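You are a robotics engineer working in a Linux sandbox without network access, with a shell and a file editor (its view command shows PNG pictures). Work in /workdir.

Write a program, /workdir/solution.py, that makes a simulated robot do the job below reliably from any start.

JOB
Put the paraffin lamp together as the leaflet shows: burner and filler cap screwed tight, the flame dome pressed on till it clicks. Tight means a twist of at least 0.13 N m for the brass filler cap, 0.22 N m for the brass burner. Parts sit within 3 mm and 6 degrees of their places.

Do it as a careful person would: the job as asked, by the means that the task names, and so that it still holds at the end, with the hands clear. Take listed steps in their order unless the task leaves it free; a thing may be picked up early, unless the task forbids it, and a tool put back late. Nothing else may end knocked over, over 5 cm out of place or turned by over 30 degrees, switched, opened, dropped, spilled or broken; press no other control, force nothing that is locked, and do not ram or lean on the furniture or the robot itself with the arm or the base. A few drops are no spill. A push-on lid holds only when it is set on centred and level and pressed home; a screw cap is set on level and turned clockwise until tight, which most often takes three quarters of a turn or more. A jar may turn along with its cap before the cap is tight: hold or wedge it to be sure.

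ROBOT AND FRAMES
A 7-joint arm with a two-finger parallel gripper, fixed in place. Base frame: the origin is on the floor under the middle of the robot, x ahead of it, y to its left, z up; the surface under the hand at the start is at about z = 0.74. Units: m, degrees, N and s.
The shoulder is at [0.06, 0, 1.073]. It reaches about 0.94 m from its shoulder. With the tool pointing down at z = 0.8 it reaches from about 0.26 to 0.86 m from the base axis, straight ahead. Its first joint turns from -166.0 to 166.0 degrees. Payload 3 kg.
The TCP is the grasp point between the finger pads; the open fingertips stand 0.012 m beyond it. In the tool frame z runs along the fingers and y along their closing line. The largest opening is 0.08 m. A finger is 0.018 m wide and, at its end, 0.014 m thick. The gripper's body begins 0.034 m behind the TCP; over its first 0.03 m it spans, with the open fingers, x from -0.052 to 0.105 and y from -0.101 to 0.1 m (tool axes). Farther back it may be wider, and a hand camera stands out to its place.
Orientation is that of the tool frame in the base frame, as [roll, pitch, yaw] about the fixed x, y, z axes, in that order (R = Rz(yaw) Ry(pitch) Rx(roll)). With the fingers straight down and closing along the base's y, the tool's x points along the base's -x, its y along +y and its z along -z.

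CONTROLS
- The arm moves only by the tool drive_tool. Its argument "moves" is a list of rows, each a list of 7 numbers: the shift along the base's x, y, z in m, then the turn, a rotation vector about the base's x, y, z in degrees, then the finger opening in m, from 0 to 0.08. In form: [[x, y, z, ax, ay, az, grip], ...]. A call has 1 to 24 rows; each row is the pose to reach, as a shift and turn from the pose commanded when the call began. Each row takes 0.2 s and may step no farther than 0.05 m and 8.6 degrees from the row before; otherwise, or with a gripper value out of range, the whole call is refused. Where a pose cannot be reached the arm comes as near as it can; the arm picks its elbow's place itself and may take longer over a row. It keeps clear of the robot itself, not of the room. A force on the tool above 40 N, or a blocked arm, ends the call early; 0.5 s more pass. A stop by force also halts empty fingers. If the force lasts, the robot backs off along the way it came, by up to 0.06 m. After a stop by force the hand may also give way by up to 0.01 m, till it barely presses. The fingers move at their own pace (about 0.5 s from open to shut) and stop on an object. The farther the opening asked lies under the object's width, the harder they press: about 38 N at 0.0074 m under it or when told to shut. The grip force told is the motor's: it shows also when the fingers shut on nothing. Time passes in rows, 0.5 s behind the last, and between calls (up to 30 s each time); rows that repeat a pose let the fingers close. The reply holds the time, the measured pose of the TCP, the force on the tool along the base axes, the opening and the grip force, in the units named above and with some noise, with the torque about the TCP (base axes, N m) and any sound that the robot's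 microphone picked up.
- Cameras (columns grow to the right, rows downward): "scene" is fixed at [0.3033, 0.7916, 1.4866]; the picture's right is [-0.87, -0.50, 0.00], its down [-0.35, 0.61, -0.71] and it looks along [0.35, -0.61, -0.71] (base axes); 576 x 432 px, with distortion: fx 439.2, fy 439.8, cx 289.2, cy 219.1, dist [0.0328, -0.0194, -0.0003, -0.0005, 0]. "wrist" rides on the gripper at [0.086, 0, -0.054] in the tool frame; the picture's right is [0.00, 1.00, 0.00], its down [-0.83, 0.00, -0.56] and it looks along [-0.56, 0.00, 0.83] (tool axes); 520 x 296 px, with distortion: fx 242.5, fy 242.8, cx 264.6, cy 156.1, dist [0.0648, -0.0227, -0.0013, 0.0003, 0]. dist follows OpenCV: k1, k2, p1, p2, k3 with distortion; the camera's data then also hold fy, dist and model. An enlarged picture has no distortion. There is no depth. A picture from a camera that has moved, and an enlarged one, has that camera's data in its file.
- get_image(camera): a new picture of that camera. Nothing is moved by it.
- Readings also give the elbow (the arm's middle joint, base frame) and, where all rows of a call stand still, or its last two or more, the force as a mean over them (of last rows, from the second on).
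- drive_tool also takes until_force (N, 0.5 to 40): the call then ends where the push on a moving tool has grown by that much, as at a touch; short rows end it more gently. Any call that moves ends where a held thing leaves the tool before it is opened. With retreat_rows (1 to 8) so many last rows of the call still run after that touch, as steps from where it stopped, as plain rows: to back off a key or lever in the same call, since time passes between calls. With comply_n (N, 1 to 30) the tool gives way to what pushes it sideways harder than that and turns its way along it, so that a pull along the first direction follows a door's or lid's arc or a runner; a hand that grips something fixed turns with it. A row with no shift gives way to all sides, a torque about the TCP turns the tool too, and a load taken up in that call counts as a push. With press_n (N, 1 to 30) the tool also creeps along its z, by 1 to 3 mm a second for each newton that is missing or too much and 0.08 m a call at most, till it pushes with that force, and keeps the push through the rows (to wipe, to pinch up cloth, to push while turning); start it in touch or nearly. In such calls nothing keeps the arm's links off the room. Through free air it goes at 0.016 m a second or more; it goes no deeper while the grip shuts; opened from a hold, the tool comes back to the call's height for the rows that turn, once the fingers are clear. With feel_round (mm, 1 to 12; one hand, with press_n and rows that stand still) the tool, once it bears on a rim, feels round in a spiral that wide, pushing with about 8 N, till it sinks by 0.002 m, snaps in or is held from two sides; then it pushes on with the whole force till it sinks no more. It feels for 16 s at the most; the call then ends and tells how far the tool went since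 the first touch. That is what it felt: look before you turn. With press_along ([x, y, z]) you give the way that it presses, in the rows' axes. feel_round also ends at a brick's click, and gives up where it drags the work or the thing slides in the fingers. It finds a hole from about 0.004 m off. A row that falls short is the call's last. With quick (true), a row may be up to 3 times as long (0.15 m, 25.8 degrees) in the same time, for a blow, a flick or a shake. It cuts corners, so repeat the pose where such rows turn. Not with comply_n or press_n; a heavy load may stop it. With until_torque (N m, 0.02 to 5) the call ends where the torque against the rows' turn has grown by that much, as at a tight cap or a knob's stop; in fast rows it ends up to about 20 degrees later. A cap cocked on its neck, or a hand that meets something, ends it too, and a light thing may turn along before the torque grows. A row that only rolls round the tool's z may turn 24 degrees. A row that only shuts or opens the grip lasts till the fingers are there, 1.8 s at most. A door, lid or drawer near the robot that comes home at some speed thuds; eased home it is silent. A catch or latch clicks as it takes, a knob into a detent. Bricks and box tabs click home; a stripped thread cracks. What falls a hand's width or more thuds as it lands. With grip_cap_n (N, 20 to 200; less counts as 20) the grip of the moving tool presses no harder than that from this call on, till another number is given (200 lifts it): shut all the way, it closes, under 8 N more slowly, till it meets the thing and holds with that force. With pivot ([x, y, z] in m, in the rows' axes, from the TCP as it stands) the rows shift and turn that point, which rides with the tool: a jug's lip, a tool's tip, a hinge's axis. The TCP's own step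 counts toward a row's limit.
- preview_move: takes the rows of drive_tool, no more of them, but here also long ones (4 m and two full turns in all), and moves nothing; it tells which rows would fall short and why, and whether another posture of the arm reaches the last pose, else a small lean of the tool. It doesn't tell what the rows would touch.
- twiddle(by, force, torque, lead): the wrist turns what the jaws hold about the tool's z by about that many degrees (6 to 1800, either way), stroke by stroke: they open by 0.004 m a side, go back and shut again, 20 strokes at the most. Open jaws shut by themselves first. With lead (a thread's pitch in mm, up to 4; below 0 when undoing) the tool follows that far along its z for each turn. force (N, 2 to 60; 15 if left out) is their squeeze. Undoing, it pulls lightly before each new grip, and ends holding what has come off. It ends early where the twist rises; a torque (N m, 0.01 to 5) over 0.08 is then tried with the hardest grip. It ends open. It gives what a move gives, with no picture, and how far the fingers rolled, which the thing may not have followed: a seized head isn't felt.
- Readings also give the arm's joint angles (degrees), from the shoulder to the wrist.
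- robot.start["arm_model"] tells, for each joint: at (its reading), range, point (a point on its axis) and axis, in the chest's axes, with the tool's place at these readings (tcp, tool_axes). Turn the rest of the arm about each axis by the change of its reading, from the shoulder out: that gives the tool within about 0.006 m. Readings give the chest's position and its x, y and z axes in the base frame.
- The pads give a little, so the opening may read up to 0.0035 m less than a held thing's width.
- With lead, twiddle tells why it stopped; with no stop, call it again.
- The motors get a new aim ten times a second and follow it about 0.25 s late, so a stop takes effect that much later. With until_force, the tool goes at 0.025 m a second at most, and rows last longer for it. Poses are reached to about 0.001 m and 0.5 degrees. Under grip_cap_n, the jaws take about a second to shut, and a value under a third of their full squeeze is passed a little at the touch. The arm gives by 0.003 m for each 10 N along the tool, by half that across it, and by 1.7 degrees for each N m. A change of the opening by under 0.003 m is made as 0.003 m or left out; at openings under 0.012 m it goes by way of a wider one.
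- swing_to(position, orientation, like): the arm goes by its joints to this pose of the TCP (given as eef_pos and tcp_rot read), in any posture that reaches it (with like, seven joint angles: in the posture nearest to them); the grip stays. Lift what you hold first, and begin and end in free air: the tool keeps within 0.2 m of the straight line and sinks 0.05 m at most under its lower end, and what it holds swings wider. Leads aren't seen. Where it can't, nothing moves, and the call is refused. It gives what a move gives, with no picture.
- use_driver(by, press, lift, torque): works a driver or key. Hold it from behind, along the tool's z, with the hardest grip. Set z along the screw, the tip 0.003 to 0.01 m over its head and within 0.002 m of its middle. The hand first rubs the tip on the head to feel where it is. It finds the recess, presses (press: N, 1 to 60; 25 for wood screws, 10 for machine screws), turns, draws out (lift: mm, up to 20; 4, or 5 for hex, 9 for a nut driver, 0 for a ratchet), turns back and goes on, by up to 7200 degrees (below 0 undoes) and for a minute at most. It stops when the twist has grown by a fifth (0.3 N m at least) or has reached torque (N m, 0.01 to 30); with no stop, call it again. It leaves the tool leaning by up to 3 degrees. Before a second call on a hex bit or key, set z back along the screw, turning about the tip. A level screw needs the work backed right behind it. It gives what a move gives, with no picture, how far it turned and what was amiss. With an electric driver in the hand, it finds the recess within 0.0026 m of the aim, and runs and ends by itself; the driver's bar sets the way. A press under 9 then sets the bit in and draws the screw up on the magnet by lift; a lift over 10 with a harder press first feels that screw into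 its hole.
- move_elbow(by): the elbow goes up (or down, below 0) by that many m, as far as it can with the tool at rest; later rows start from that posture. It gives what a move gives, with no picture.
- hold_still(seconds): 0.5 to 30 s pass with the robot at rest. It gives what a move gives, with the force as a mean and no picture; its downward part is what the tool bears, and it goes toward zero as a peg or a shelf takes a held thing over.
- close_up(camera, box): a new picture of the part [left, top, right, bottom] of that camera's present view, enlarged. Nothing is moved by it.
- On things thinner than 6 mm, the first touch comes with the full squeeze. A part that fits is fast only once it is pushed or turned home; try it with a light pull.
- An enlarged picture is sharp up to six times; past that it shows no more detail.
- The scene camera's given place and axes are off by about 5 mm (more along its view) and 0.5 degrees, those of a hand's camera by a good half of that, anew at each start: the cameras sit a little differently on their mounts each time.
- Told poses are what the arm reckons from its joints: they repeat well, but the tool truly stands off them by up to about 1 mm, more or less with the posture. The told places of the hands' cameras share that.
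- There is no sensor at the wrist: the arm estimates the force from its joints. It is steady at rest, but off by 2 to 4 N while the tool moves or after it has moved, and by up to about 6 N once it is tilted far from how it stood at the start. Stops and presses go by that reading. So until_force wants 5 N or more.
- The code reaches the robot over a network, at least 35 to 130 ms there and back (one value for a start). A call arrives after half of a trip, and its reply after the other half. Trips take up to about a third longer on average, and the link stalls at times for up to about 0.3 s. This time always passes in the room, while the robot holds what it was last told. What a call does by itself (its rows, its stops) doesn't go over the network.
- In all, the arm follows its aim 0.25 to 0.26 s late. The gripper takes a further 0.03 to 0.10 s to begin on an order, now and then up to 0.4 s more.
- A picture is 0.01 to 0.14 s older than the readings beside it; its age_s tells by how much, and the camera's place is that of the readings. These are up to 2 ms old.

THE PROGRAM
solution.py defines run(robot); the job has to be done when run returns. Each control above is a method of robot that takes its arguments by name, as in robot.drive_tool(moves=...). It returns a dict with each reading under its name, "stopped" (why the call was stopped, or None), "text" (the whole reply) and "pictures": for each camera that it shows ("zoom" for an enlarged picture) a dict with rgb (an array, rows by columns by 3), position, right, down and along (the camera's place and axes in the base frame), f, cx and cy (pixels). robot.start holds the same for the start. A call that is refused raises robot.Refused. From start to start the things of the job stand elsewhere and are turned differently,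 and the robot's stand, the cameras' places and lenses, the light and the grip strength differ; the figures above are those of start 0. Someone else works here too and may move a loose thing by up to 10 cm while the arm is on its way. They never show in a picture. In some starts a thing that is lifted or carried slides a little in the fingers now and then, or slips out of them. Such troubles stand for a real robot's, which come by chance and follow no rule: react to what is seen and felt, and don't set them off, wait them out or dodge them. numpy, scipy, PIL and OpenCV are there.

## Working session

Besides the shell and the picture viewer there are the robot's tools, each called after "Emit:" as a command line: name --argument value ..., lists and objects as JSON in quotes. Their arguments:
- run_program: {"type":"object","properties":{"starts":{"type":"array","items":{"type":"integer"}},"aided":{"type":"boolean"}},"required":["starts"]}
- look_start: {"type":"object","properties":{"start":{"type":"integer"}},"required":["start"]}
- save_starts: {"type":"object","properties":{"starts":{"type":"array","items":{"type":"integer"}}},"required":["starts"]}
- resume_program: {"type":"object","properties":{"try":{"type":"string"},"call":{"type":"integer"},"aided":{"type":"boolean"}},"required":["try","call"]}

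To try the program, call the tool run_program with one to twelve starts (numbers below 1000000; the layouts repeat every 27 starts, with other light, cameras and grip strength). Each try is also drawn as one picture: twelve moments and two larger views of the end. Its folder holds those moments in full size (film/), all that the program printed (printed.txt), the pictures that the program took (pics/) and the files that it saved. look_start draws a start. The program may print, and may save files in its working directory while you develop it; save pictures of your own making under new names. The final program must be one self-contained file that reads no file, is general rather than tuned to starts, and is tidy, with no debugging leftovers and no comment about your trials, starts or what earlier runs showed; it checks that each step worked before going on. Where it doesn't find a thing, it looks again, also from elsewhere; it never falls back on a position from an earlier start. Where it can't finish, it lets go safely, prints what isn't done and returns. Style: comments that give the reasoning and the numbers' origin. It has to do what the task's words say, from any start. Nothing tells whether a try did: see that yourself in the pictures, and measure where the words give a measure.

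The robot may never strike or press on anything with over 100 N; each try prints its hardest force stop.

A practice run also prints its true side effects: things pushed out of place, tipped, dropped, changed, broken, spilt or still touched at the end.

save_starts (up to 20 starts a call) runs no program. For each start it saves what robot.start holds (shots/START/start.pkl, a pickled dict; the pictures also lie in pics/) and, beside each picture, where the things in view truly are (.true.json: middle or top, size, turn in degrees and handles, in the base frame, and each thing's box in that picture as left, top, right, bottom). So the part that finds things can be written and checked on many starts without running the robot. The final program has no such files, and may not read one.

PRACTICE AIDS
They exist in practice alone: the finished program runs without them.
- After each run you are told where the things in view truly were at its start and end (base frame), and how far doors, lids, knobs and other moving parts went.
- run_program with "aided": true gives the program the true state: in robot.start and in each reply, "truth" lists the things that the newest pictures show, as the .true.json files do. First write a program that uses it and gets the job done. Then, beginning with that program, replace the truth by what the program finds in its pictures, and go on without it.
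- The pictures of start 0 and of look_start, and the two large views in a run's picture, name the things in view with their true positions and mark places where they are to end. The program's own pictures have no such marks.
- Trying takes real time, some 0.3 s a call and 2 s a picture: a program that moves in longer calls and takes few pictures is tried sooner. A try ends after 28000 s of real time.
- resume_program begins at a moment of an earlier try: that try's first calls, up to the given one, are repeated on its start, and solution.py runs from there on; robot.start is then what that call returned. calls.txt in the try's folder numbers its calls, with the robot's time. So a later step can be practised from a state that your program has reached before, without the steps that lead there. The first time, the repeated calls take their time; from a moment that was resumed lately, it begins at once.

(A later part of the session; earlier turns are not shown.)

```bash
cd /workdir && cat src/a_shapes.py src/b_arm.py
```

```text
"""Puts the paraffin lamp together in the leaflet's order.

All parts are solids of revolution. They are found and measured by laying their outlines over the
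edges in the pictures. Each one is measured on the table, again in the fingers and again on the
lamp, because the fits leave only about 0.7 mm of play and things may be moved or may slide.

Units are m, degrees and N, unless a number is marked as mm.
"""
import itertools

import cv2
import numpy as np
from scipy.spatial import ConvexHull
from scipy.spatial.transform import Rotation

MM = 0.001
TABLE = 0.74
UP = np.array([0.0, 0.0, 1.0])


class Trouble(Exception):
    """A step did not work; the text says what was seen or felt."""


def turn(vector):
    """The matrix (or matrices) of a rotation vector in degrees."""
    return Rotation.from_rotvec(np.array(vector, float), degrees=True).as_matrix()


def unit(v):
    return v / np.maximum(np.linalg.norm(v, axis=-1, keepdims=True), 1e-12)


def swing(a, b):
    """The shortest rotation vector, in degrees, that takes the unit vector a to b."""
    axis = np.cross(a, b)
    size = np.linalg.norm(axis)
    if size < 1e-9:
        axis = np.cross(a, np.eye(3)[np.argmin(np.abs(a))])
    return unit(axis) * np.degrees(np.arctan2(size, a @ b))


def grid(*axes):
    """Every combination of the values given for each column."""
    return np.stack(np.meshgrid(*axes, indexing="ij"), -1).reshape(-1, len(axes)).astype(float)


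def span(half, step):
    """Values from -half to half, with 0 among them."""
    count = int(round(half / step))
    return np.arange(-count, count + 1) * step


class Pose:
    """A frame. A part's frame has its origin in the middle of its foot and z up its axis."""

    def __init__(self, p, R=np.eye(3)):
        self.p, self.R = np.array(p, float), R

    def __mul__(self, other):
        return Pose(self.out(other.p), self.R @ other.R)

    def out(self, points):
        return points @ self.R.T + self.p

    def into(self, points):
        return (points - self.p) @ self.R

    def inverse(self):
        return Pose(-self.p @ self.R, self.R.T)

    def moved(self, change, about):
        """Shifted by change[:3] and turned by change[3:], in the axes of the frame `about`."""
        return about * Pose(change[:3], turn(change[3:])) * about.inverse() * self

    @property
    def axis(self):
        return self.R[:, 2]

    @property
    def tilt(self):
        return np.degrees(np.arccos(np.clip(self.R[2, 2], -1, 1)))


# ---------------------------------------------------------------------------------------------
# The parts

SOFT = False  # marks a corner of a profile that shows no edge of its own


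class Shape:
    """A solid of revolution, from the (radius, height) corners of its cross-section in mm."""

    def __init__(self, *loops, glass=False):
        self.glass = glass
        corners = [np.array([c[:2] for c in loop]) * MM for loop in loops]
        self.start = np.vstack(corners)
        self.end = np.vstack([np.roll(c, -1, 0) for c in corners])
        self.circles = [np.array(c) * MM for loop in loops for c in loop if len(c) == 2 and c[0]]
        self.radius, self.height = self.start.max(0)
        self.middle = UP * self.height / 2
        self.reach = np.hypot(self.radius, self.height / 2)
        foot = self.start[self.start[:, 1] == 0, 0].max()
        self.tipping = np.degrees(np.arctan2(foot, self.height / 2))  # the tilt at which it topples
        # It can lie on the longer sides of its profile's hull; these are the tilts.
        hull = ConvexHull(np.vstack([self.start, self.start * [-1, 1]]))
        lengths = np.linalg.norm(np.diff(hull.points[hull.simplices], axis=1)[:, 0], axis=1)
        self.lies = [np.degrees(np.arccos(-nz)) for nr, nz, _ in hull.equations[lengths > 10 * MM]
                     if nr > 0.1]
        self.skin = np.vstack([self.ring(r, z, 24)[0] for r, z in self.start])
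        self.faces = np.vstack([self.ring(r, z, 16)[0] for r, z in (self.start + self.end) / 2])
        self.dense = np.vstack([
            self.ring(r, z, 24)[0] for a, b in zip(self.start, self.end)
            for r, z in np.linspace(a, b, int(np.hypot(*(b - a)) / MM * 2) + 2)])

    @staticmethod
    def ring(r, z, count):
        angle = np.arange(count) * 2 * np.pi / count
        c, s = np.cos(angle), np.sin(angle)
        return np.c_[r * c, r * s, np.full(count, z)], np.c_[-s, c, 0 * c]

    def outline(self, eye):
        """Points and tangents of the edges and side contours that show from eye (own frame)."""
        pieces = [self.ring(r, z, int(32 + r / MM)) for r, z in self.circles]
        bearing, distance = np.arctan2(eye[1], eye[0]), np.hypot(eye[0], eye[1]) + 1e-9
        spacing = max(1.5 * MM, self.reach / 25)
        for (r0, z0), (r1, z1) in zip(self.start, self.end):
            if z1 <= z0:
                continue
            # A line of sight grazes a cone where it lies in the cone's tangent plane.
            graze = (r0 + (r1 - r0) / (z1 - z0) * (eye[2] - z0)) / distance
            count = int(np.hypot(r1 - r0, z1 - z0) / spacing)
            if abs(graze) > 0.95 or not count:
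                continue
            for angle in bearing + np.array([-1, 1]) * np.arccos(graze):
                out = np.array([np.cos(angle), np.sin(angle), 0])
                a, b = out * r0 + UP * z0, out * r1 + UP * z1
                share = (np.arange(count)[:, None] + 0.5) / count
                pieces.append((a + share * (b - a), np.tile(unit(b - a), (count, 1))))
        points, tangents = (np.vstack(piece) for piece in zip(*pieces))
        shown = ~self.hides(points + np.c_[unit(points[:, :2]), 0 * points[:, 2]] * 2e-5, eye)
        return points[shown], tangents[shown]

    def hides(self, points, eye):
        """Whether this solid lies between each point and the eye (own frame)."""
        if self.glass:
            return np.zeros(len(points), bool)
        way, far = unit(eye - points), np.linalg.norm(eye - points, axis=1, keepdims=True)
        (x, y, z), (dx, dy, dz) = (points + way * 0.3 * MM).T[..., None], way.T[..., None]
        (r0, z0), (r1, z1) = self.start.T, self.end.T
        flat = z0 == z1
        rise = np.where(flat, 1, z1 - z0)
        slope = (r1 - r0) / rise
        r = r0 + slope * (z - z0)
        a = dx * dx + dy * dy - (slope * dz) ** 2
        b = x * dx + y * dy - r * slope * dz
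        c = x * x + y * y - r * r
        with np.errstate(all="ignore"):
            t = (z0 - z) / dz
            across = np.hypot(x + t * dx, y + t * dy)
            hit = flat & (t > 0) & (t < far) & ((across - r0) * (across - r1) <= 0)
            for sign in (-1, 1):
                t = (sign * np.sqrt(b * b - a * c) - b) / a
                share = (z + t * dz - z0) / rise
                hit |= ~flat & (t > 0) & (t < far) & (share >= 0) & (share <= 1)
        return hit.any(1)

    def gaps(self, pose):
        """A function for the distance of points from it, taken as solid down to the table."""
        middle = pose.out(self.middle)

        def cells(points):  # a chart in mm: height over the table, distance from the middle
            aside = np.hypot(points[..., 0] - middle[0], points[..., 1] - middle[1])
            return (np.clip((points[..., 2] - TABLE) / MM + 0.5, 0, 499).astype(int),
                    np.clip(aside / MM + 0.5, 0, 299).astype(int))

        tops = np.full(300, -1)
        np.maximum.at(tops, *cells(pose.out(self.dense))[::-1])
        free = (np.arange(500)[:, None] > tops).astype(np.uint8)
        chart = cv2.distanceTransform(free, cv2.DIST_L2, 5) * MM
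        return lambda points: chart[cells(points)]


class Slab:
    """A rectangle that is seen by its rim and is solid so many mm under and over its face."""

    def __init__(self, length, width, under, over):
        self.box = np.array([(-length / 2, -width / 2, -under), (length / 2, width / 2, over)]) * MM
        self.skin = np.array([(1, 1, 0), (-1, 1, 0), (-1, -1, 0), (1, -1, 0)]) * self.box[1]
        self.faces = grid(span(0.8, 0.1), span(0.8, 0.1), [1]) * self.box[1] + UP * 0.1 * MM
        self.middle, self.reach = np.zeros(3), np.linalg.norm(self.box[1])

    def outline(self, eye):
        sides = np.roll(self.skin, -1, 0) - self.skin
        points = self.skin + np.linspace(0.01, 0.99, 40)[:, None, None] * sides
        return points.transpose(1, 0, 2).reshape(-1, 3), np.repeat(unit(sides), 40, 0)

    def hides(self, points, eye):
        return np.zeros(len(points), bool)

    def gaps(self, pose):
        def gap(points):
            points = pose.into(points)
            return np.linalg.norm(points - np.clip(points, *self.box), axis=-1)
        return gap


def washer(inner, outer, height):
    return [(inner, 0), (outer, 0), (outer, height), (inner, height)]


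class Part:
    """A thing on the table and what is known of its place.

    tint: its colour against the grey table, as logarithms: red to green, blue to green, lightness.
    seat: height of its foot over the tank's foot on the finished lamp.
    entry: that height where it first meets what it is put over or into.
    proud: how far over its seat it comes to rest before it is screwed or pressed home.
    width, low: what the fingers span, and how far over its foot their tips stay.
    side: how far from its axis it is gripped. squeeze: how far under its width the fingers aim.
    The lengths are given in mm.
    """

    def __init__(self, name, shape, tint, seat=0, entry=0, proud=0, width=0, low=0, side=0,
                 squeeze=6):
        self.name, self.shape, self.tint = name, shape, np.array(tint)
        self.seat, self.entry, self.proud, self.width, self.low, self.side, self.squeeze = (
            np.array([seat, entry, proud, width, low, side, squeeze]) * MM)
        self.pose = self.charted = None
        self.on_lamp = False
        self.fell = False  # it may lie any way up
        self.missed = []   # places where a close look did not show it
        self.tried = []    # yaws at which it has been gripped
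        self.worked = 0    # how often it has been screwed or pressed on its seat
        self.fast = False  # it was felt to be tight or heard to click

    @property
    def middle(self):
        return self.pose.out(self.shape.middle)

    @property
    def skin(self):
        return self.pose.out(self.shape.skin)

    def drop(self):
        """Notes that it has fallen, presumably straight down."""
        self.fell, self.pose = True, Pose(np.r_[self.middle[:2], TABLE])

    def gap(self, points):
        """The distance of the points from it."""
        if self.charted is not self.pose:
            self.charted, self.chart = self.pose, self.shape.gaps(self.pose)
        return self.chart(points)

    @property
    def marks(self):
        """A few points around its upper end."""
        skin = self.skin
        return skin[np.argsort(-skin[:, 2], kind="stable")[:48:4]]


BRASS, WOOD, GREY = (0.35, -0.95, -0.8), (0.18, -0.37, 0.05), (0, 0, 0)


class Kit:
    """The things on the table. Their profiles were measured in enlarged pictures, to 0.2 mm."""

    def __init__(self):
        self.tank = Part("tank", Shape([
            (0, 0), (65.5, 0), (65.5, 4, SOFT), (30, 25, SOFT), (68.6, 46, SOFT), (70.9, 60, SOFT),
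            (70, 76, SOFT), (67.9, 80), (0, 80)]), (-0.5, -0.1, -0.5))
        self.neck = Part("burner neck", Shape([
            (6.7, 0, SOFT), (12.97, 0), (12.97, 12.7), (11.8, 14), (7.9, 14), (6.7, 12.75)]),
            BRASS, seat=80)
        self.filler = Part("filler neck", Shape([
            (0, 0), (7.95, 0), (7.95, 12.8), (6.75, 14, SOFT), (5.75, 14), (0, 14)]),
            BRASS, seat=80)
        self.red = Part("red washer", Shape(washer(8.5, 13.5, 4)), (0.92, -0.1, -0.4),
                        seat=80, entry=94, width=27, low=0.4, squeeze=1)
        self.cap = Part("filler cap", Shape([
            (9.6, 0), (12.5, 0), (12.5, 15.2, SOFT), (11.85, 16), (0, 16), (0, 13), (8.4, 13, SOFT),
            (8.4, 1.2)]), (0.25, -0.82, -0.5), seat=84, entry=94, proud=4.5, width=25, low=3)
        self.wick = Part("wick tube", Shape([
            (0, 0), (4.5, 0, SOFT), (5.7, 1.7), (5.7, 28, SOFT), (5.95, 28.2), (5.95, 40.1, SOFT),
            (10.9, 40.1), (10.9, 43), (5.95, 43), (5.95, 69.9), (4.55, 71.2), (4.45, 74.7),
            (0, 74.7)]), (0.1, -0.25, -0.3), seat=54, entry=94, width=11.9, low=46)
        self.cork = Part("cork washer", Shape(washer(13.6, 21, 4)), WOOD,
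                         seat=80, entry=129, width=42, low=0.4, squeeze=3)
        self.burner = Part("burner", Shape([
            (14.6, 0), (21, 0), (21, 20), (14, 20, SOFT), (14, 32.7), (12.8, 34), (6.7, 34),
            (6.7, 16, SOFT), (13.4, 16, SOFT), (13.4, 1.2)]),
            BRASS, seat=84, entry=129, proud=6, width=28, low=22.5)
        self.ring = Part("shade ring", Shape(
            [(58, 0), (68.9, 0), (68.9, 14), (65.6, 14), (65.6, 3.7, SOFT), (58, 3.7)],
            washer(14.6, 27, 3.7)), (0.08, -0.09, -1.45),
            seat=104, entry=129, width=3.3, low=6.5, side=67.25)
        self.holder = Part("chimney holder", Shape([
            (14.7, 0), (28, 0), (28, 16), (25.3, 16), (23.7, 14.4), (23.7, 4, SOFT), (14.7, 4)]),
            BRASS, seat=108, entry=129, width=56, low=1.8)
        self.dome = Part("flame dome", Shape([
            (7.7, 0), (16.05, 0), (16.05, 15.9), (11, 22), (6.7, 22), (6.5, 1.2)]),
            GREY, seat=118, entry=129, proud=1.6, width=32, low=7.5)
        self.chimney = Part("glass chimney", Shape([
            (20, 0, SOFT), (22.8, 0), (22.2, 15, SOFT), (27.2, 38, SOFT), (25.2, 55, SOFT),
            (19.9, 80, SOFT), (18.95, 140), (16.5, 140)], glass=True), (-0.05, 0, 0.15),
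            seat=112, entry=134, width=38.2, low=113, squeeze=3)
        self.shade = Part("shade", Shape([
            (62, 0, SOFT), (64.9, 0), (63.9, 20, SOFT), (58.5, 38, SOFT), (50.7, 58, SOFT),
            (34, 73, SOFT), (28.5, 77.6), (28.5, 98), (25.3, 98), (25.3, 78)]), (-0.05, 0, 0.45),
            seat=108, entry=252, width=57, low=79.5)
        # These three only have to be kept clear of.
        self.block = Part("wick block", Shape([
            (6.5, 0, SOFT), (26, 0), (26, 46), (7.55, 46), (6.5, 45, SOFT)]), WOOD)
        self.board = Part("washer board", Slab(110, 56, 4, 9), WOOD)
        self.leaflet = Part("leaflet", Slab(297, 420, 150, 0), (0, 0, 0.4))

        self.order = [self.red, self.cap, self.wick, self.cork, self.burner, self.ring,
                      self.holder, self.dome, self.chimney, self.shade]
        self.base = {self.red: self.filler, self.cap: self.filler, self.wick: self.neck,
                     self.cork: self.neck, self.burner: self.neck, self.ring: self.burner,
                     self.holder: self.burner, self.dome: self.burner, self.chimney: self.holder,
                     self.shade: self.ring}
        # Large before small: what has been found cannot be taken for something else.
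        self.all = [self.tank, self.neck, self.filler, self.leaflet, self.shade, self.ring,
                    self.chimney, self.block, self.holder, self.cork, self.board, self.burner,
                    self.dome, self.wick, self.cap, self.red]
        self.tank.on_lamp = self.neck.on_lamp = self.filler.on_lamp = True

    def placed(self, but=None):
        """The things whose place is known."""
        return [part for part in self.all if part.pose is not None and part is not but]

    def seat_of(self, part):
        base = self.base[part]
        return base.pose.p + UP * (part.seat - base.seat)

    def off_seat(self, part, pose):
        """How far that pose lies beside and over the part's seat; 1 m if it has none yet."""
        if part not in self.base or not self.base[part].on_lamp or self.base[part].pose is None:
            return 1.0, 1.0
        miss = pose.p - self.seat_of(part)
        return np.hypot(miss[0], miss[1]), miss[2]

    def sits(self, part, pose):
        """Whether that pose is on the part's seat.

        The fits have under 1 mm of play, so a part that is down and level but stands to one side
        only shows that the lamp has been dragged.
        """
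        beside, over = self.off_seat(part, pose)
        if part.worked:  # it is held truer than the pictures show, and would lift the lamp
            return beside < 0.012 and over < part.proud + 5 * MM
        return beside < 6 * MM and pose.tilt < 6 and -2 * MM < over < part.proud + 1.5 * MM

    def drag_lamp(self, part):
        """Shifts the lamp to stand under a part that sits on it."""
        shift = (part.pose.p - self.seat_of(part)) * [1, 1, 0]
        for other in self.all:
            if other.on_lamp:
                other.pose = Pose(other.pose.p + shift)

# ---------------------------------------------------------------------------------------------
# The arm
#
# A stance is the tool's pose as [x, y, z, yaw, lean about x, lean about y]. The lean is taken in
# the yawed frame, so a held part stays upright while the yaw changes, and the yaw is not wrapped,
# so it tells how far the wrist is wound up.

DOWN = np.diag([-1.0, 1.0, -1.0])  # the tool's axes with the fingers down and no yaw
TIP = 0.012                        # the fingertips stand this far beyond the TCP
PAD = 0.009                        # half the side of the square pads
PAD_MIDDLE = np.array([0, 0, TIP - PAD])
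OPEN = 0.08


def attitude(stance):
    stance = np.asarray(stance)
    lean = np.concatenate([stance[..., 4:6], 0 * stance[..., :1]], -1)
    return turn(stance[..., 3:4] * UP) @ turn(lean) @ DOWN


def raised(stance, by):
    return stance + np.array([0, 0, by, 0, 0, 0])


def hand_boxes(opening):
    """The hand as boxes (low corner, high corner) in the tool frame; the first four are fingers.

    The sizes are from the robot's data and from side pictures of the hand.
    """
    y = opening / 2 / MM
    fingers = [[(-9, y, -6), (9, y + 14, 12)], [(-10.5, y + 8, -34), (10.5, y + 26, -6)]]
    fingers += [[(a[0], -b[1], a[2]), (b[0], -a[1], b[2])] for a, b in fingers]
    rest = [[(-19, -102, -60), (19, 102, -34)], [(-30, -104, -125), (30, 104, -60)],  # body
            [(-53, -14, -80), (-26, 14, -38)],                                       # side box
            [(20, -10, -92), (75, 10, -64)], [(72, -22, -80), (108, 22, -42)]]       # camera
    return np.array(fingers + rest) * MM


def box_skin(boxes, spacing=9 * MM):
    """Points on the faces of the boxes."""
    points = []
    for low, high in boxes:
        inside = grid(*[np.linspace(a, b, int((b - a) / spacing) + 2) for a, b in zip(low, high)])
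        points.append(inside[(np.isclose(inside, low) | np.isclose(inside, high)).any(1)])
    return np.vstack(points)


class Linkage:
    """The arm's joints, to tell beforehand what it reaches and where its links will be."""

    def __init__(self, start):
        model, chest = start["arm_model"], np.array(start["chest position"])
        self.at = np.array(model["at"])
        self.range = np.array(model["range"])
        self.points = np.array(model["point"]) + chest
        self.axes = unit(np.array(model["axis"]))
        self.tool = Pose(np.array(model["tcp"]) + chest,
                         Rotation.from_matrix(np.array(model["tool_axes"]).T).as_matrix())
        self.shoulder = self.points[0]

    def polar(self, p):
        """Bearing and level distance of points from the shoulder."""
        x, y = p[..., 0] - self.shoulder[0], p[..., 1] - self.shoulder[1]
        return np.degrees(np.arctan2(y, x)), np.hypot(x, y)

    def place(self, bearing, radius, z):
        angle = np.radians(bearing)
        return np.stack(np.broadcast_arrays(self.shoulder[0] + radius * np.cos(angle),
                                            self.shoulder[1] + radius * np.sin(angle), z), -1)

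    def spare(self, angles):
        """How far the joint that is nearest to its end can still turn."""
        return np.minimum(angles - self.range[:, 0], self.range[:, 1] - angles).min(1)

    def forward(self, angles):
        R, shift = np.tile(np.eye(3), (len(angles), 1, 1)), np.zeros((len(angles), 3))
        points, axes = [], []
        for point, axis, change in zip(self.points, self.axes, (angles - self.at).T):
            points.append(R @ point + shift)
            axes.append(R @ axis)
            R = R @ turn(change[:, None] * axis)
            shift = points[-1] - R @ point
        return np.stack(points, 1), np.stack(axes, 1), R @ self.tool.p + shift, R @ self.tool.R

    def solve(self, stances):
        """Joint angles with the elbow up, the joints' places, and whether each stance is met."""
        goal = attitude(stances)
        bearing = self.polar(stances)[0]
        angles = np.tile([0.0, 25, 0, 105, 0, 50, 0], (len(stances), 1))
        angles[:, 0], angles[:, 6] = bearing, bearing - stances[:, 3]
        ease = np.array([1, 1, 0.2, 1, 1, 1, 1])  # the third joint swings the elbow aside
        for _ in range(30):
            points, axes, p, R = self.forward(angles)
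            # A turn is weighed as the shift that it makes at 0.3 m.
            twist = Rotation.from_matrix(goal @ R.transpose(0, 2, 1)).as_rotvec()
            miss = np.c_[stances[:, :3] - p, 0.3 * twist]
            J = np.concatenate([np.cross(axes, p[:, None] - points), 0.3 * axes], 2) * ease[:, None]
            step = J @ np.linalg.solve(J.transpose(0, 2, 1) @ J + 1e-4 * np.eye(6), miss[..., None])
            step = np.degrees(step[..., 0]) * ease
            angles += step / np.maximum(1, np.abs(step).max(1, keepdims=True) / 20)
            angles[:, 3] = np.maximum(angles[:, 3], 33)  # the arm is straight at 27 degrees
        # Where the sixth joint nears 0, the hand is in line with the forearm and the wrist flips.
        unflipped = (angles[:, 5] > 15) & (np.abs(angles[:, 4]) < 95)
        met = np.linalg.norm(miss, axis=1) < 0.5 * MM
        return angles, points, met & unflipped & (self.spare(angles) > 8)


class Arm:
    """Moves the tool and keeps the newest readings.

    Rows count from the commanded pose, `aim`. The measured pose only hunts around it by about
    0.4 mm, so the aim is kept by adding up the moves and is merely trimmed by the readings.
    """

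    def __init__(self, robot):
        self.robot = robot
        self.linkage = Linkage(robot.start)
        self.grip = OPEN
        self.held = None     # the part in the fingers
        self.in_hand = None  # its pose in the tool frame
        self.heard = []
        self.take_over(robot.start)

    def note(self, reply):
        self.reply = reply
        self.opening, self.joints = reply["opening"], np.array(reply["joint angles"])
        R = Rotation.from_euler("xyz", reply["tcp_rot"], degrees=True).as_matrix()
        self.tool = Pose(reply["eef_pos"], R)
        lean = swing((R @ DOWN)[2], UP)
        level = R @ DOWN @ turn(-lean)
        yaw = np.degrees(np.arctan2(level[1, 0], level[0, 0]))
        wound = self.linkage.polar(self.tool.p)[0] - self.joints[6]
        yaw += 360 * round((wound - yaw) / 360)
        self.stance = np.r_[self.tool.p, yaw, lean[:2]]
        self.heard += [line for line in reply["text"].splitlines() if line.startswith("heard")]
        if self.held:
            self.held.pose = self.tool * self.in_hand
        return reply

    def take_over(self, reply):
        """Starts the aim anew after a move that the robot steered by itself."""
        self.note(reply)
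        self.aim, self.trims = self.stance, 1
        return reply

    def trim(self):
        """Averages the readings into the aim. Only in free air: a touch bends the arm."""
        miss = self.stance - self.aim
        miss[3] = (miss[3] + 180) % 360 - 180
        far = np.linalg.norm(miss[:3]) > 2 * MM or np.abs(miss[3:]).max() > 1.5
        self.trims = 1 if far else min(self.trims + 1, 10)
        self.aim = self.stance - miss * (1 - 1 / self.trims)

    def send(self, stances, **options):
        """One call of drive_tool through the given stances."""
        stances, start = np.array(stances), self.aim
        turns = Rotation.from_matrix(attitude(stances) @ attitude(start).T).as_rotvec(degrees=True)
        rows = np.c_[stances[:, :3] - start[:3], turns, np.full(len(stances), self.grip)]
        reply = self.robot.drive_tool(moves=rows.tolist(), **options)
        if self.held and "left the tool" in str(reply["stopped"]):
            self.take_over(reply)
            part, self.held = self.held, None
            part.drop()
            raise Trouble(f"the {part.name} slipped out of the fingers")
        if "out of reach" in reply["text"] and not reply["stopped"]:
            reply["stopped"] = "out of reach"
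        if reply["stopped"]:
            return self.take_over(reply)
        self.aim = stances[-1]
        return self.note(reply)

    def press(self, force, stances):
        """Goes through the stances while pushing down with that force."""
        if not self.send(stances, press_n=force, press_along=[0, 0, -1])["stopped"]:
            # The robot has crept down by itself, and the arm is bent by 0.3 mm for each newton.
            self.aim = np.r_[self.aim[:2], self.stance[2] - 0.3 * MM * force, self.aim[3:]]

    def feel_round(self, force):
        """Lets the robot search for the hole under the held part, in a spiral of 3 mm."""
        self.take_over(self.send([self.aim] * 4, press_n=force, press_along=[0, 0, -1],
                                 feel_round=3))

    def rolls(self, yaw, step=20):
        """Stances that only roll the upright tool to that yaw."""
        count = int(abs(yaw - self.aim[3]) / step) + 1
        return np.linspace(self.aim, np.r_[self.aim[:3], yaw, self.aim[4:]], count + 1)[1:]

    def follow(self, path, pace=0.04, **options):
        """Eases along the path, with pace as the longest row; tells if it got there."""
        path = np.vstack([self.aim, path])
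        steps = np.diff(path, axis=0)
        rows = np.maximum(np.linalg.norm(steps[:, :3], axis=1) / pace,
                          (abs(steps[:, 3]) + np.linalg.norm(steps[:, 4:], axis=1)) / 7.5)
        marks = np.r_[0, np.cumsum(rows + 1e-9)]
        count = int(marks[-1]) + 3
        speed = np.minimum(np.minimum(np.arange(count), np.arange(count)[::-1]) + 1, 3)
        reached = np.cumsum(speed) / speed.sum() * marks[-1]
        stances = np.stack([np.interp(reached, marks, column) for column in path.T], 1)
        for piece in np.array_split(stances, -(-count // 21)):  # under half a turn to a call
            if self.send(piece, **options)["stopped"]:
                return False
        return True

    def go(self, stance, pace=0.04, **options):
        return self.follow([stance], pace, **options)

    def feel(self, stance, pace=1.2 * MM, force=6):
        """Goes on slowly and stops at a touch. The force estimate is off by up to 4 N."""
        return self.go(stance, pace, until_force=force)

    def fingers(self, opening):
        self.grip = float(np.clip(opening, 0, OPEN))
        self.send([self.aim] * 2)

    def unwind(self):
        """If joints have flipped over, swings them back high above the table."""
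        if np.abs(self.linkage.solve(self.stance[None])[0][0] - self.joints).max() < 120:
            return
        climb = np.linspace(0, max(0, TABLE + 0.36 - self.stance[2]), 20)
        self.robot.drive_tool(moves=[[0, 0, z, 0, 0, 0, self.grip] for z in climb.tolist()])
        bearing = self.linkage.polar(self.stance)[0]
        high = np.r_[self.linkage.place(bearing, 0.5, TABLE + 0.4), bearing, 0, 0]
        dbg('UNWIND', self.joints)
        self.take_over(self.robot.swing_to(
            position=high[:3].tolist(), orientation=[180, 0, float(bearing) + 180],
            like=self.linkage.solve(high[None])[0][0].tolist()))

    def lift_elbow(self):
        """The elbow wanders aside as the tool turns; the plans count on it being up."""
        planned = self.linkage.solve(self.stance[None])[1][0, 3]
        if np.linalg.norm(planned - self.reply["elbow"]) > 0.08:
            self.take_over(self.robot.move_elbow(by=0.3))
```

```bash
cd /workdir && cat src/c_vision.py
```

```text
# ---------------------------------------------------------------------------------------------
# Seeing

def box_hides(box, points, eye):
    ends = (box - eye)[:, None] / (points - eye + 1e-12)
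    enter, leave = ends.min(0).max(1), ends.max(0).min(1)
    return (enter < leave) & (enter < 1) & (leave > 0)


class View:
    """An undistorted picture with its camera; tool is the tool's pose if it is the wrist's."""

    def __init__(self, picture, camera, grey, tool=None, opening=OPEN):
        self.rgb, self.grey = picture["rgb"], grey
        self.f, self.centre = picture["f"], np.array([picture["cx"], picture["cy"]])
        self.camera, self.tool, self.opening = camera, tool, opening
        self.size = np.array(self.rgb.shape[1::-1])
        self.smooth = self.tone(0.8)
        self.fields = {}

    def tone(self, blur):
        """The root of the brightness: edges in shadow then count about as much as the others."""
        return cv2.GaussianBlur(np.sqrt(self.rgb.astype(np.float32)), (0, 0), blur)

    def project(self, points):
        v = self.camera.into(points)
        return self.centre + self.f * v[..., :2] / np.maximum(v[..., 2:], 1e-3)

    def inside(self, pixels, border=2):
        return ((pixels >= border) & (pixels <= self.size - 1 - border)).all(-1)

    def scale(self, point):
        """Pixels per metre at a point."""
        return self.f / max(self.camera.into(point)[2], 0.02)

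    def normals(self, points, tangents):
        along = unit(self.project(points + tangents * 1e-4) - self.project(points))
        return np.stack([-along[..., 1], along[..., 0]], -1)

    def shows(self, points, others):
        """Which of the points lie in the picture, behind neither a finger nor another thing."""
        shown = self.inside(self.project(points))
        if self.tool is not None:
            for box in hand_boxes(self.opening)[:4] + np.array([[-0.4], [0.4]]) * MM:
                shown &= ~box_hides(box, self.tool.into(points), self.tool.into(self.camera.p))
        sights = unit(points - self.camera.p)
        for other in others:
            aside = np.linalg.norm(np.cross(other.middle - self.camera.p, sights), axis=1)
            if (aside < other.shape.reach).any():
                shown &= ~other.shape.hides(other.pose.into(points), other.pose.into(self.camera.p))
        return shown

    def outline(self, shape, pose, others=()):
        """The points and tangents of the shape's outline that this picture can show."""
        points, tangents = shape.outline(pose.into(self.camera.p))
        points, tangents = pose.out(points), tangents @ pose.R.T
        shown = self.shows(points, others)
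        return points[shown], tangents[shown]

    def cover(self, shape, pose, others=()):
        """The share of the outline that is neither hidden nor out of the picture."""
        whole = len(shape.outline(pose.into(self.camera.p))[0])
        return len(self.outline(shape, pose, others)[0]) / max(whole, 1)

    def likeness(self, part, pose, others=()):
        """From 0 to 1: how well the colour there suits the part, give or take light and shadow."""
        faces = part.shape.faces
        faces = pose.out(faces[~part.shape.hides(faces, pose.into(self.camera.p))])
        u, v = np.rint(self.project(faces[self.shows(faces, others)])).astype(int).T
        if len(u) < 5:
            return 0.0
        red, green, blue = np.log((self.rgb[v, u] + 4.0) / self.grey).T
        tint = np.median([red - green, blue - green, (red + green + blue) / 3], 1)
        return 1 / (1 + (((tint - part.tint) / [0.3, 0.35, 1.0]) ** 4).sum())

    def clutter(self, points, others):
        """Around each point: the amount of edges beside the other things, and of free view."""
        skins = [other.skin for other in others]
        skins += [self.tool.out(grid(*box.T)) for box in hand_boxes(self.opening)[:4]]
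        free = np.ones(self.rgb.shape[:2], np.float32)
        for skin in skins:
            hull = cv2.convexHull(np.clip(self.project(skin), -9999, 9999).astype(np.int32))
            cv2.fillConvexPoly(free, hull, 0)
            cv2.polylines(free, [hull], True, 0, 14)
        edges = (self.field(2).astype(np.float32) ** 2).sum(2) / 127 ** 2
        layers = cv2.GaussianBlur(np.dstack([edges * free, free]), (0, 0), 6)
        pixels = self.project(points)
        u, v = np.clip(pixels, 0, self.size - 1).astype(int).T
        return layers[v, u].T * self.inside(pixels)

    def field(self, slack):
        """Each pixel's edge direction as (cos, sin) of twice its angle, spread over slack pixels.

        Its length levels off at 1 for clear edges, so faint ones count nearly as much as strong
        ones, and grain and crossing edges cancel out.
        """
        level = max(0, int(round(2 * np.log2(max(slack, 1e-3)))))
        if level not in self.fields:
            slack = 2 ** (level / 2)
            tone = self.tone(0.7 + 0.15 * slack)
            gx, gy = cv2.Sobel(tone, -1, 1, 0), cv2.Sobel(tone, -1, 0, 1)
            xx, yy, xy = (gx * gx).sum(2), (gy * gy).sum(2), (gx * gy).sum(2)
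            grain = np.percentile((xx + yy)[::3, ::3], 40)
            field = np.dstack([xx - yy, 2 * xy]) / (xx + yy + 10 * grain + 0.05)[..., None]
            field = cv2.GaussianBlur(field.astype(np.float32), (0, 0), 0.6 * slack)
            self.fields[level] = np.rint(127 * field).astype(np.int8)  # bytes, to save memory
        return self.fields[level]

    def agreement(self, pixels, normals, slack):
        """How well edges run through the pixels with these normals: the mean, from -1 to 1."""
        u, v = np.moveaxis(np.clip(np.rint(pixels), 0, self.size - 1).astype(int), -1, 0)
        field, (nx, ny) = self.field(slack)[v, u], np.moveaxis(normals, -1, 0)
        score = (nx * nx - ny * ny) * field[..., 0] + 2 * nx * ny * field[..., 1]
        return (score * self.inside(pixels)).mean(-1) / 127

    def edges(self, points, tangents, reach):
        """Seeks the edge within reach pixels across the outline at each point.

        Gives its offset, its weight from 0 to 1, and how the offset changes as the point shifts.
        """
        pixels, normals = self.project(points), self.normals(points, tangents)
        steps = span(reach + 1, 0.5)
        across = pixels[:, None] + steps[:, None] * normals[:, None]
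        strip = 0
        for aside in (-2, 0, 2):
            at = (across + aside * normals[:, None, ::-1] * [-1, 1]).astype(np.float32)
            strip = strip + cv2.remap(self.smooth, at, None, cv2.INTER_LINEAR,
                                      borderMode=cv2.BORDER_REPLICATE) / 3
        slope, steps = np.linalg.norm(strip[:, 2:] - strip[:, :-2], axis=2), steps[2:-2]
        before, here, after = slope[:, :-2], slope[:, 1:-1], slope[:, 2:]
        peaks = here * ((here >= before) & (here > after))
        best = np.argmax(np.sqrt(peaks) * np.exp(-1.4 * (steps / reach) ** 2), 1)
        best = np.arange(len(points)), best
        bend = np.minimum(before - 2 * here + after, -1e-6)[best]
        offset = steps[best[1]] + 0.25 * np.clip((before - after)[best] / bend, -2, 2)
        v = self.camera.into(points)
        pull = np.c_[normals, -(normals * v[:, :2]).sum(1) / v[:, 2]] * self.f / v[:, 2:]
        return offset, np.clip(peaks[best] / 0.2 - 0.25, 0, 1), pull @ self.camera.R.T


def stitch(tiles):
    """Blends a square of enlargements, listed from the top left to the bottom right."""
    first, middle, last = tiles[0], tiles[len(tiles) // 2], tiles[-1]
    centre = first.centre * middle.f / first.f - 8  # a border where the lens leaves gaps
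    size = (centre + (last.size - last.centre) * middle.f / last.f - 8).astype(int).tolist()
    total = 0
    for tile in tiles:
        weight = np.outer(*map(np.hanning, tile.size[::-1]))[..., None]
        scale = middle.f / tile.f
        layers = np.dstack([tile.rgb * weight, weight]).astype(np.float32)
        warp = np.c_[np.eye(2) * scale, centre - scale * tile.centre]
        total = total + cv2.warpAffine(layers, warp, size)
    rgb = (total[..., :3] / np.maximum(total[..., 3:], 1e-12)).astype(np.uint8)
    picture = {"rgb": rgb, "f": middle.f, "cx": centre[0], "cy": centre[1]}
    return View(picture, middle.camera, middle.grey, middle.tool, middle.opening)


def leverage(pull, points, about):
    """Pixels of offset per metre of shift and per degree of turn in the frame `about`."""
    return np.c_[pull @ about.R, np.cross(points - about.p, pull) @ about.R * np.pi / 180]


def adjust(J, offset, weight, sigma, so_far):
    """A robust least-squares step, held back by the spread sigma expected of each unknown."""
    step = np.zeros(J.shape[1])
    for _ in range(8):
        # Neighbouring points share their errors, so each counts for a quarter.
        w = 0.25 * weight / (1 + ((offset - J @ step) / 0.8) ** 2)
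        step = np.linalg.solve((J.T * w) @ J + np.diag(1 / sigma ** 2),
                               (J.T * w) @ offset - so_far / sigma ** 2)
    return step


def scan(shape, pose, about, view, changes, slack, others=()):
    """Scores the outline for each of the changes of pose; slack is their spacing in metres."""
    points, tangents = view.outline(shape, pose, others)
    if len(points) < 12:
        return np.zeros(len(changes))
    keep = np.linspace(0, len(points) - 1, min(len(points), 160)).astype(int)
    points, tangents = points[keep], tangents[keep]
    normals = view.normals(points, tangents)
    if changes[:, 3:].any():
        points = about.out(about.into(points) @ turn(changes[:, 3:]).transpose(0, 2, 1))
    pixels = view.project(points + (changes[:, :3] @ about.R.T)[:, None])
    return view.agreement(pixels, normals, 0.6 * slack * view.scale(pose.p))


def fit(shape, pose, about, views, sigma, search=(0,) * 6, others=()):
    """Lays the shape over the pictures. Gives its pose and the share of its outline on edges.

    sigma and search hold, for the shifts and turns in the frame `about`, the expected error and
    the range that is combed first on ever finer grids.
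    """
    sigma, search = np.maximum(sigma, 1e-7), np.array(search, float)
    metres = np.r_[1, 1, 1, [np.radians(shape.reach)] * 3]  # what a unit of each moves the outline
    pixel = 1 / max(view.scale(pose.p) for view in views)
    while (search * metres).max() > 1.5 * pixel:
        slack = max(pixel, 0.1 * MM)
        while np.prod(2 * np.round(search * metres / slack) + 1) > 5000:
            slack *= 1.2
        changes = grid(*[span(half, step) for half, step in zip(search, slack / metres)])
        score = sum(scan(shape, pose, about, view, changes, slack, others) for view in views)
        if score.any():
            pose = pose.moved(changes[score.argmax()], about)
        if slack <= max(1.5 * pixel, 0.1 * MM):
            break
        search = np.minimum(search / 2, 1.5 * slack / metres)
    start, change, share = pose, np.zeros(6), 0.0
    for reach in (4, 3, 2, 2):
        rows = []
        for view in views:
            points, tangents = view.outline(shape, pose, others)
            if len(points):
                offset, weight, pull = view.edges(points, tangents, reach)
                rows.append(np.c_[leverage(pull, points, about), offset, weight])
        if sum(map(len, rows)) < 25:
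            return pose, 0.0
        rows = np.vstack(rows)
        share = np.mean((np.abs(rows[:, 6]) < 1) * np.minimum(2 * rows[:, 7], 1))
        change = change + adjust(rows[:, :6], rows[:, 6], rows[:, 7], sigma, change)
        pose = start.moved(change, about)
    return pose, share


class Eyes:
    """Takes the pictures and knows where the wrist camera truly sits."""

    def __init__(self, robot, arm):
        self.robot, self.arm = robot, arm
        self.lenses = robot.start["pictures"]
        self.told_mount = arm.tool.inverse() * self.told(self.lenses["wrist"])
        self.mount = self.told_mount
        # Each camera starts with mostly the grey table in view, which gives its colour cast.
        self.grey = {name: np.median(lens["rgb"], (0, 1)) for name, lens in self.lenses.items()}

    @staticmethod
    def told(picture):
        axes = np.array([picture["right"], picture["down"], picture["along"]]).T
        return Pose(picture["position"], Rotation.from_matrix(axes).as_matrix())

    def take(self, camera, box=None):
        """A view of the box in that camera's picture; enlargements come free of distortion."""
        height, width = self.lenses[camera]["rgb"].shape[:2]
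        box = [0, 0, width, height] if box is None else [int(round(edge)) for edge in box]
        if camera == "scene":
            picture = self.robot.close_up(camera=camera, box=box)["pictures"]["zoom"]
            return View(picture, self.told(picture), self.grey[camera])
        # A picture is older than the pose told with it, and the arm now and then creeps by half
        # a millimetre, so only a picture counts before which the tool has stood still.
        for _ in range(4):
            picture = self.robot.close_up(camera=camera, box=box)["pictures"]["zoom"]
            before, tool = self.arm.tool, self.told(picture) * self.told_mount.inverse()
            self.arm.tool = tool
            if np.linalg.norm(tool.p - before.p) < 0.22 * MM:
                break
        return View(picture, tool * self.mount, self.grey[camera], tool, self.arm.opening)

    def panorama(self):
        """The wrist camera's whole view, put together from nine overlapping enlargements."""
        size = np.array(self.lenses["wrist"]["rgb"].shape[1::-1])
        tiles = [self.take("wrist", np.r_[corner, corner + 5] * np.tile(size, 2) / 13)
                 for corner in grid([0, 4, 8], [0, 4, 8])]
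        return stitch(tiles)

    def zoom(self, points, margin, camera="wrist"):
        """A view that holds the points with a margin in metres.

        A pixel is kept as large as the 0.2 mm to which the profiles are known.
        """
        lens = self.lenses[camera]
        size = np.array(lens["rgb"].shape[1::-1])
        v = (self.arm.tool * self.mount if camera == "wrist" else self.told(lens)).into(points)
        depth = np.maximum(v[:, 2:], 0.02)
        flat = np.clip(v[:, :2] / depth, -1.2, 1.2)
        r2 = (flat ** 2).sum(1, keepdims=True)
        flat = flat * (1 + lens["dist"][0] * r2 + lens["dist"][1] * r2 ** 2)
        pixels, border = lens["f"] * flat + [lens["cx"], lens["cy"]], lens["f"] * margin / depth
        low = np.clip((pixels - border).min(0), 0, size)
        high = np.clip((pixels + border).max(0), 0, size)
        least = max(1 / 6, 0.2 * MM * lens["f"] / depth.mean())
        half = size / 2 * np.clip(((high - low) / size).max(), least, 1)
        middle = np.clip((low + high) / 2, half, size - half)
        return self.take(camera, np.r_[middle - half, middle + half])

    def calibrate(self, parts, views):
        """Solves for the camera's mount and the parts' places from views on all sides of them."""
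        about, start, places = self.mount, self.mount, [part.pose for part in parts]
        # The mount is off by about 3 mm, more along its view, and 0.3 degrees.
        sigma = np.r_[[6 * MM] * 3, [0.5] * 3, [10 * MM] * 3 * len(parts)]
        sigma[8] = 0.05 * MM  # the first part stands on the table; pictures tell heights less well
        change = np.zeros(len(sigma))
        for rough in (True, True, False, False, False):
            rows = []
            for view, (k, part) in itertools.product(views, enumerate(parts)):
                pose = part.pose
                if rough:  # until the mount is known, each picture has to be matched by itself
                    pose, share = fit(part.shape, pose, Pose(part.middle), [view],
                                      [5 * MM] * 3 + [0] * 3, [14 * MM] * 2 + [3 * MM, 0, 0, 0])
                    if share < 0.4:
                        continue
                points, tangents = view.outline(part.shape, pose)
                if len(points):
                    offset, weight, pull = view.edges(points, tangents, 3)
                    J = np.zeros((len(points), len(sigma)))
                    J[:, :6] = -leverage(pull, points, view.tool * about)
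                    J[:, 6 + 3 * k:9 + 3 * k] = pull
                    rows.append(np.c_[J, offset + pull @ (pose.p - part.pose.p), weight])
            if not rows:
                return 0.0
            rows = np.vstack(rows)
            change += adjust(rows[:, :-2], rows[:, -2], rows[:, -1], sigma, change)
            self.mount = start.moved(change[:6], about)
            for view in views:
                view.camera = view.tool * self.mount
            for part, place, shift in zip(parts, places, change[6:].reshape(-1, 3)):
                part.pose = Pose(place.p + shift)
        return np.mean((np.abs(rows[:, -2]) < 1.5) * np.minimum(2 * rows[:, -1], 1))
```

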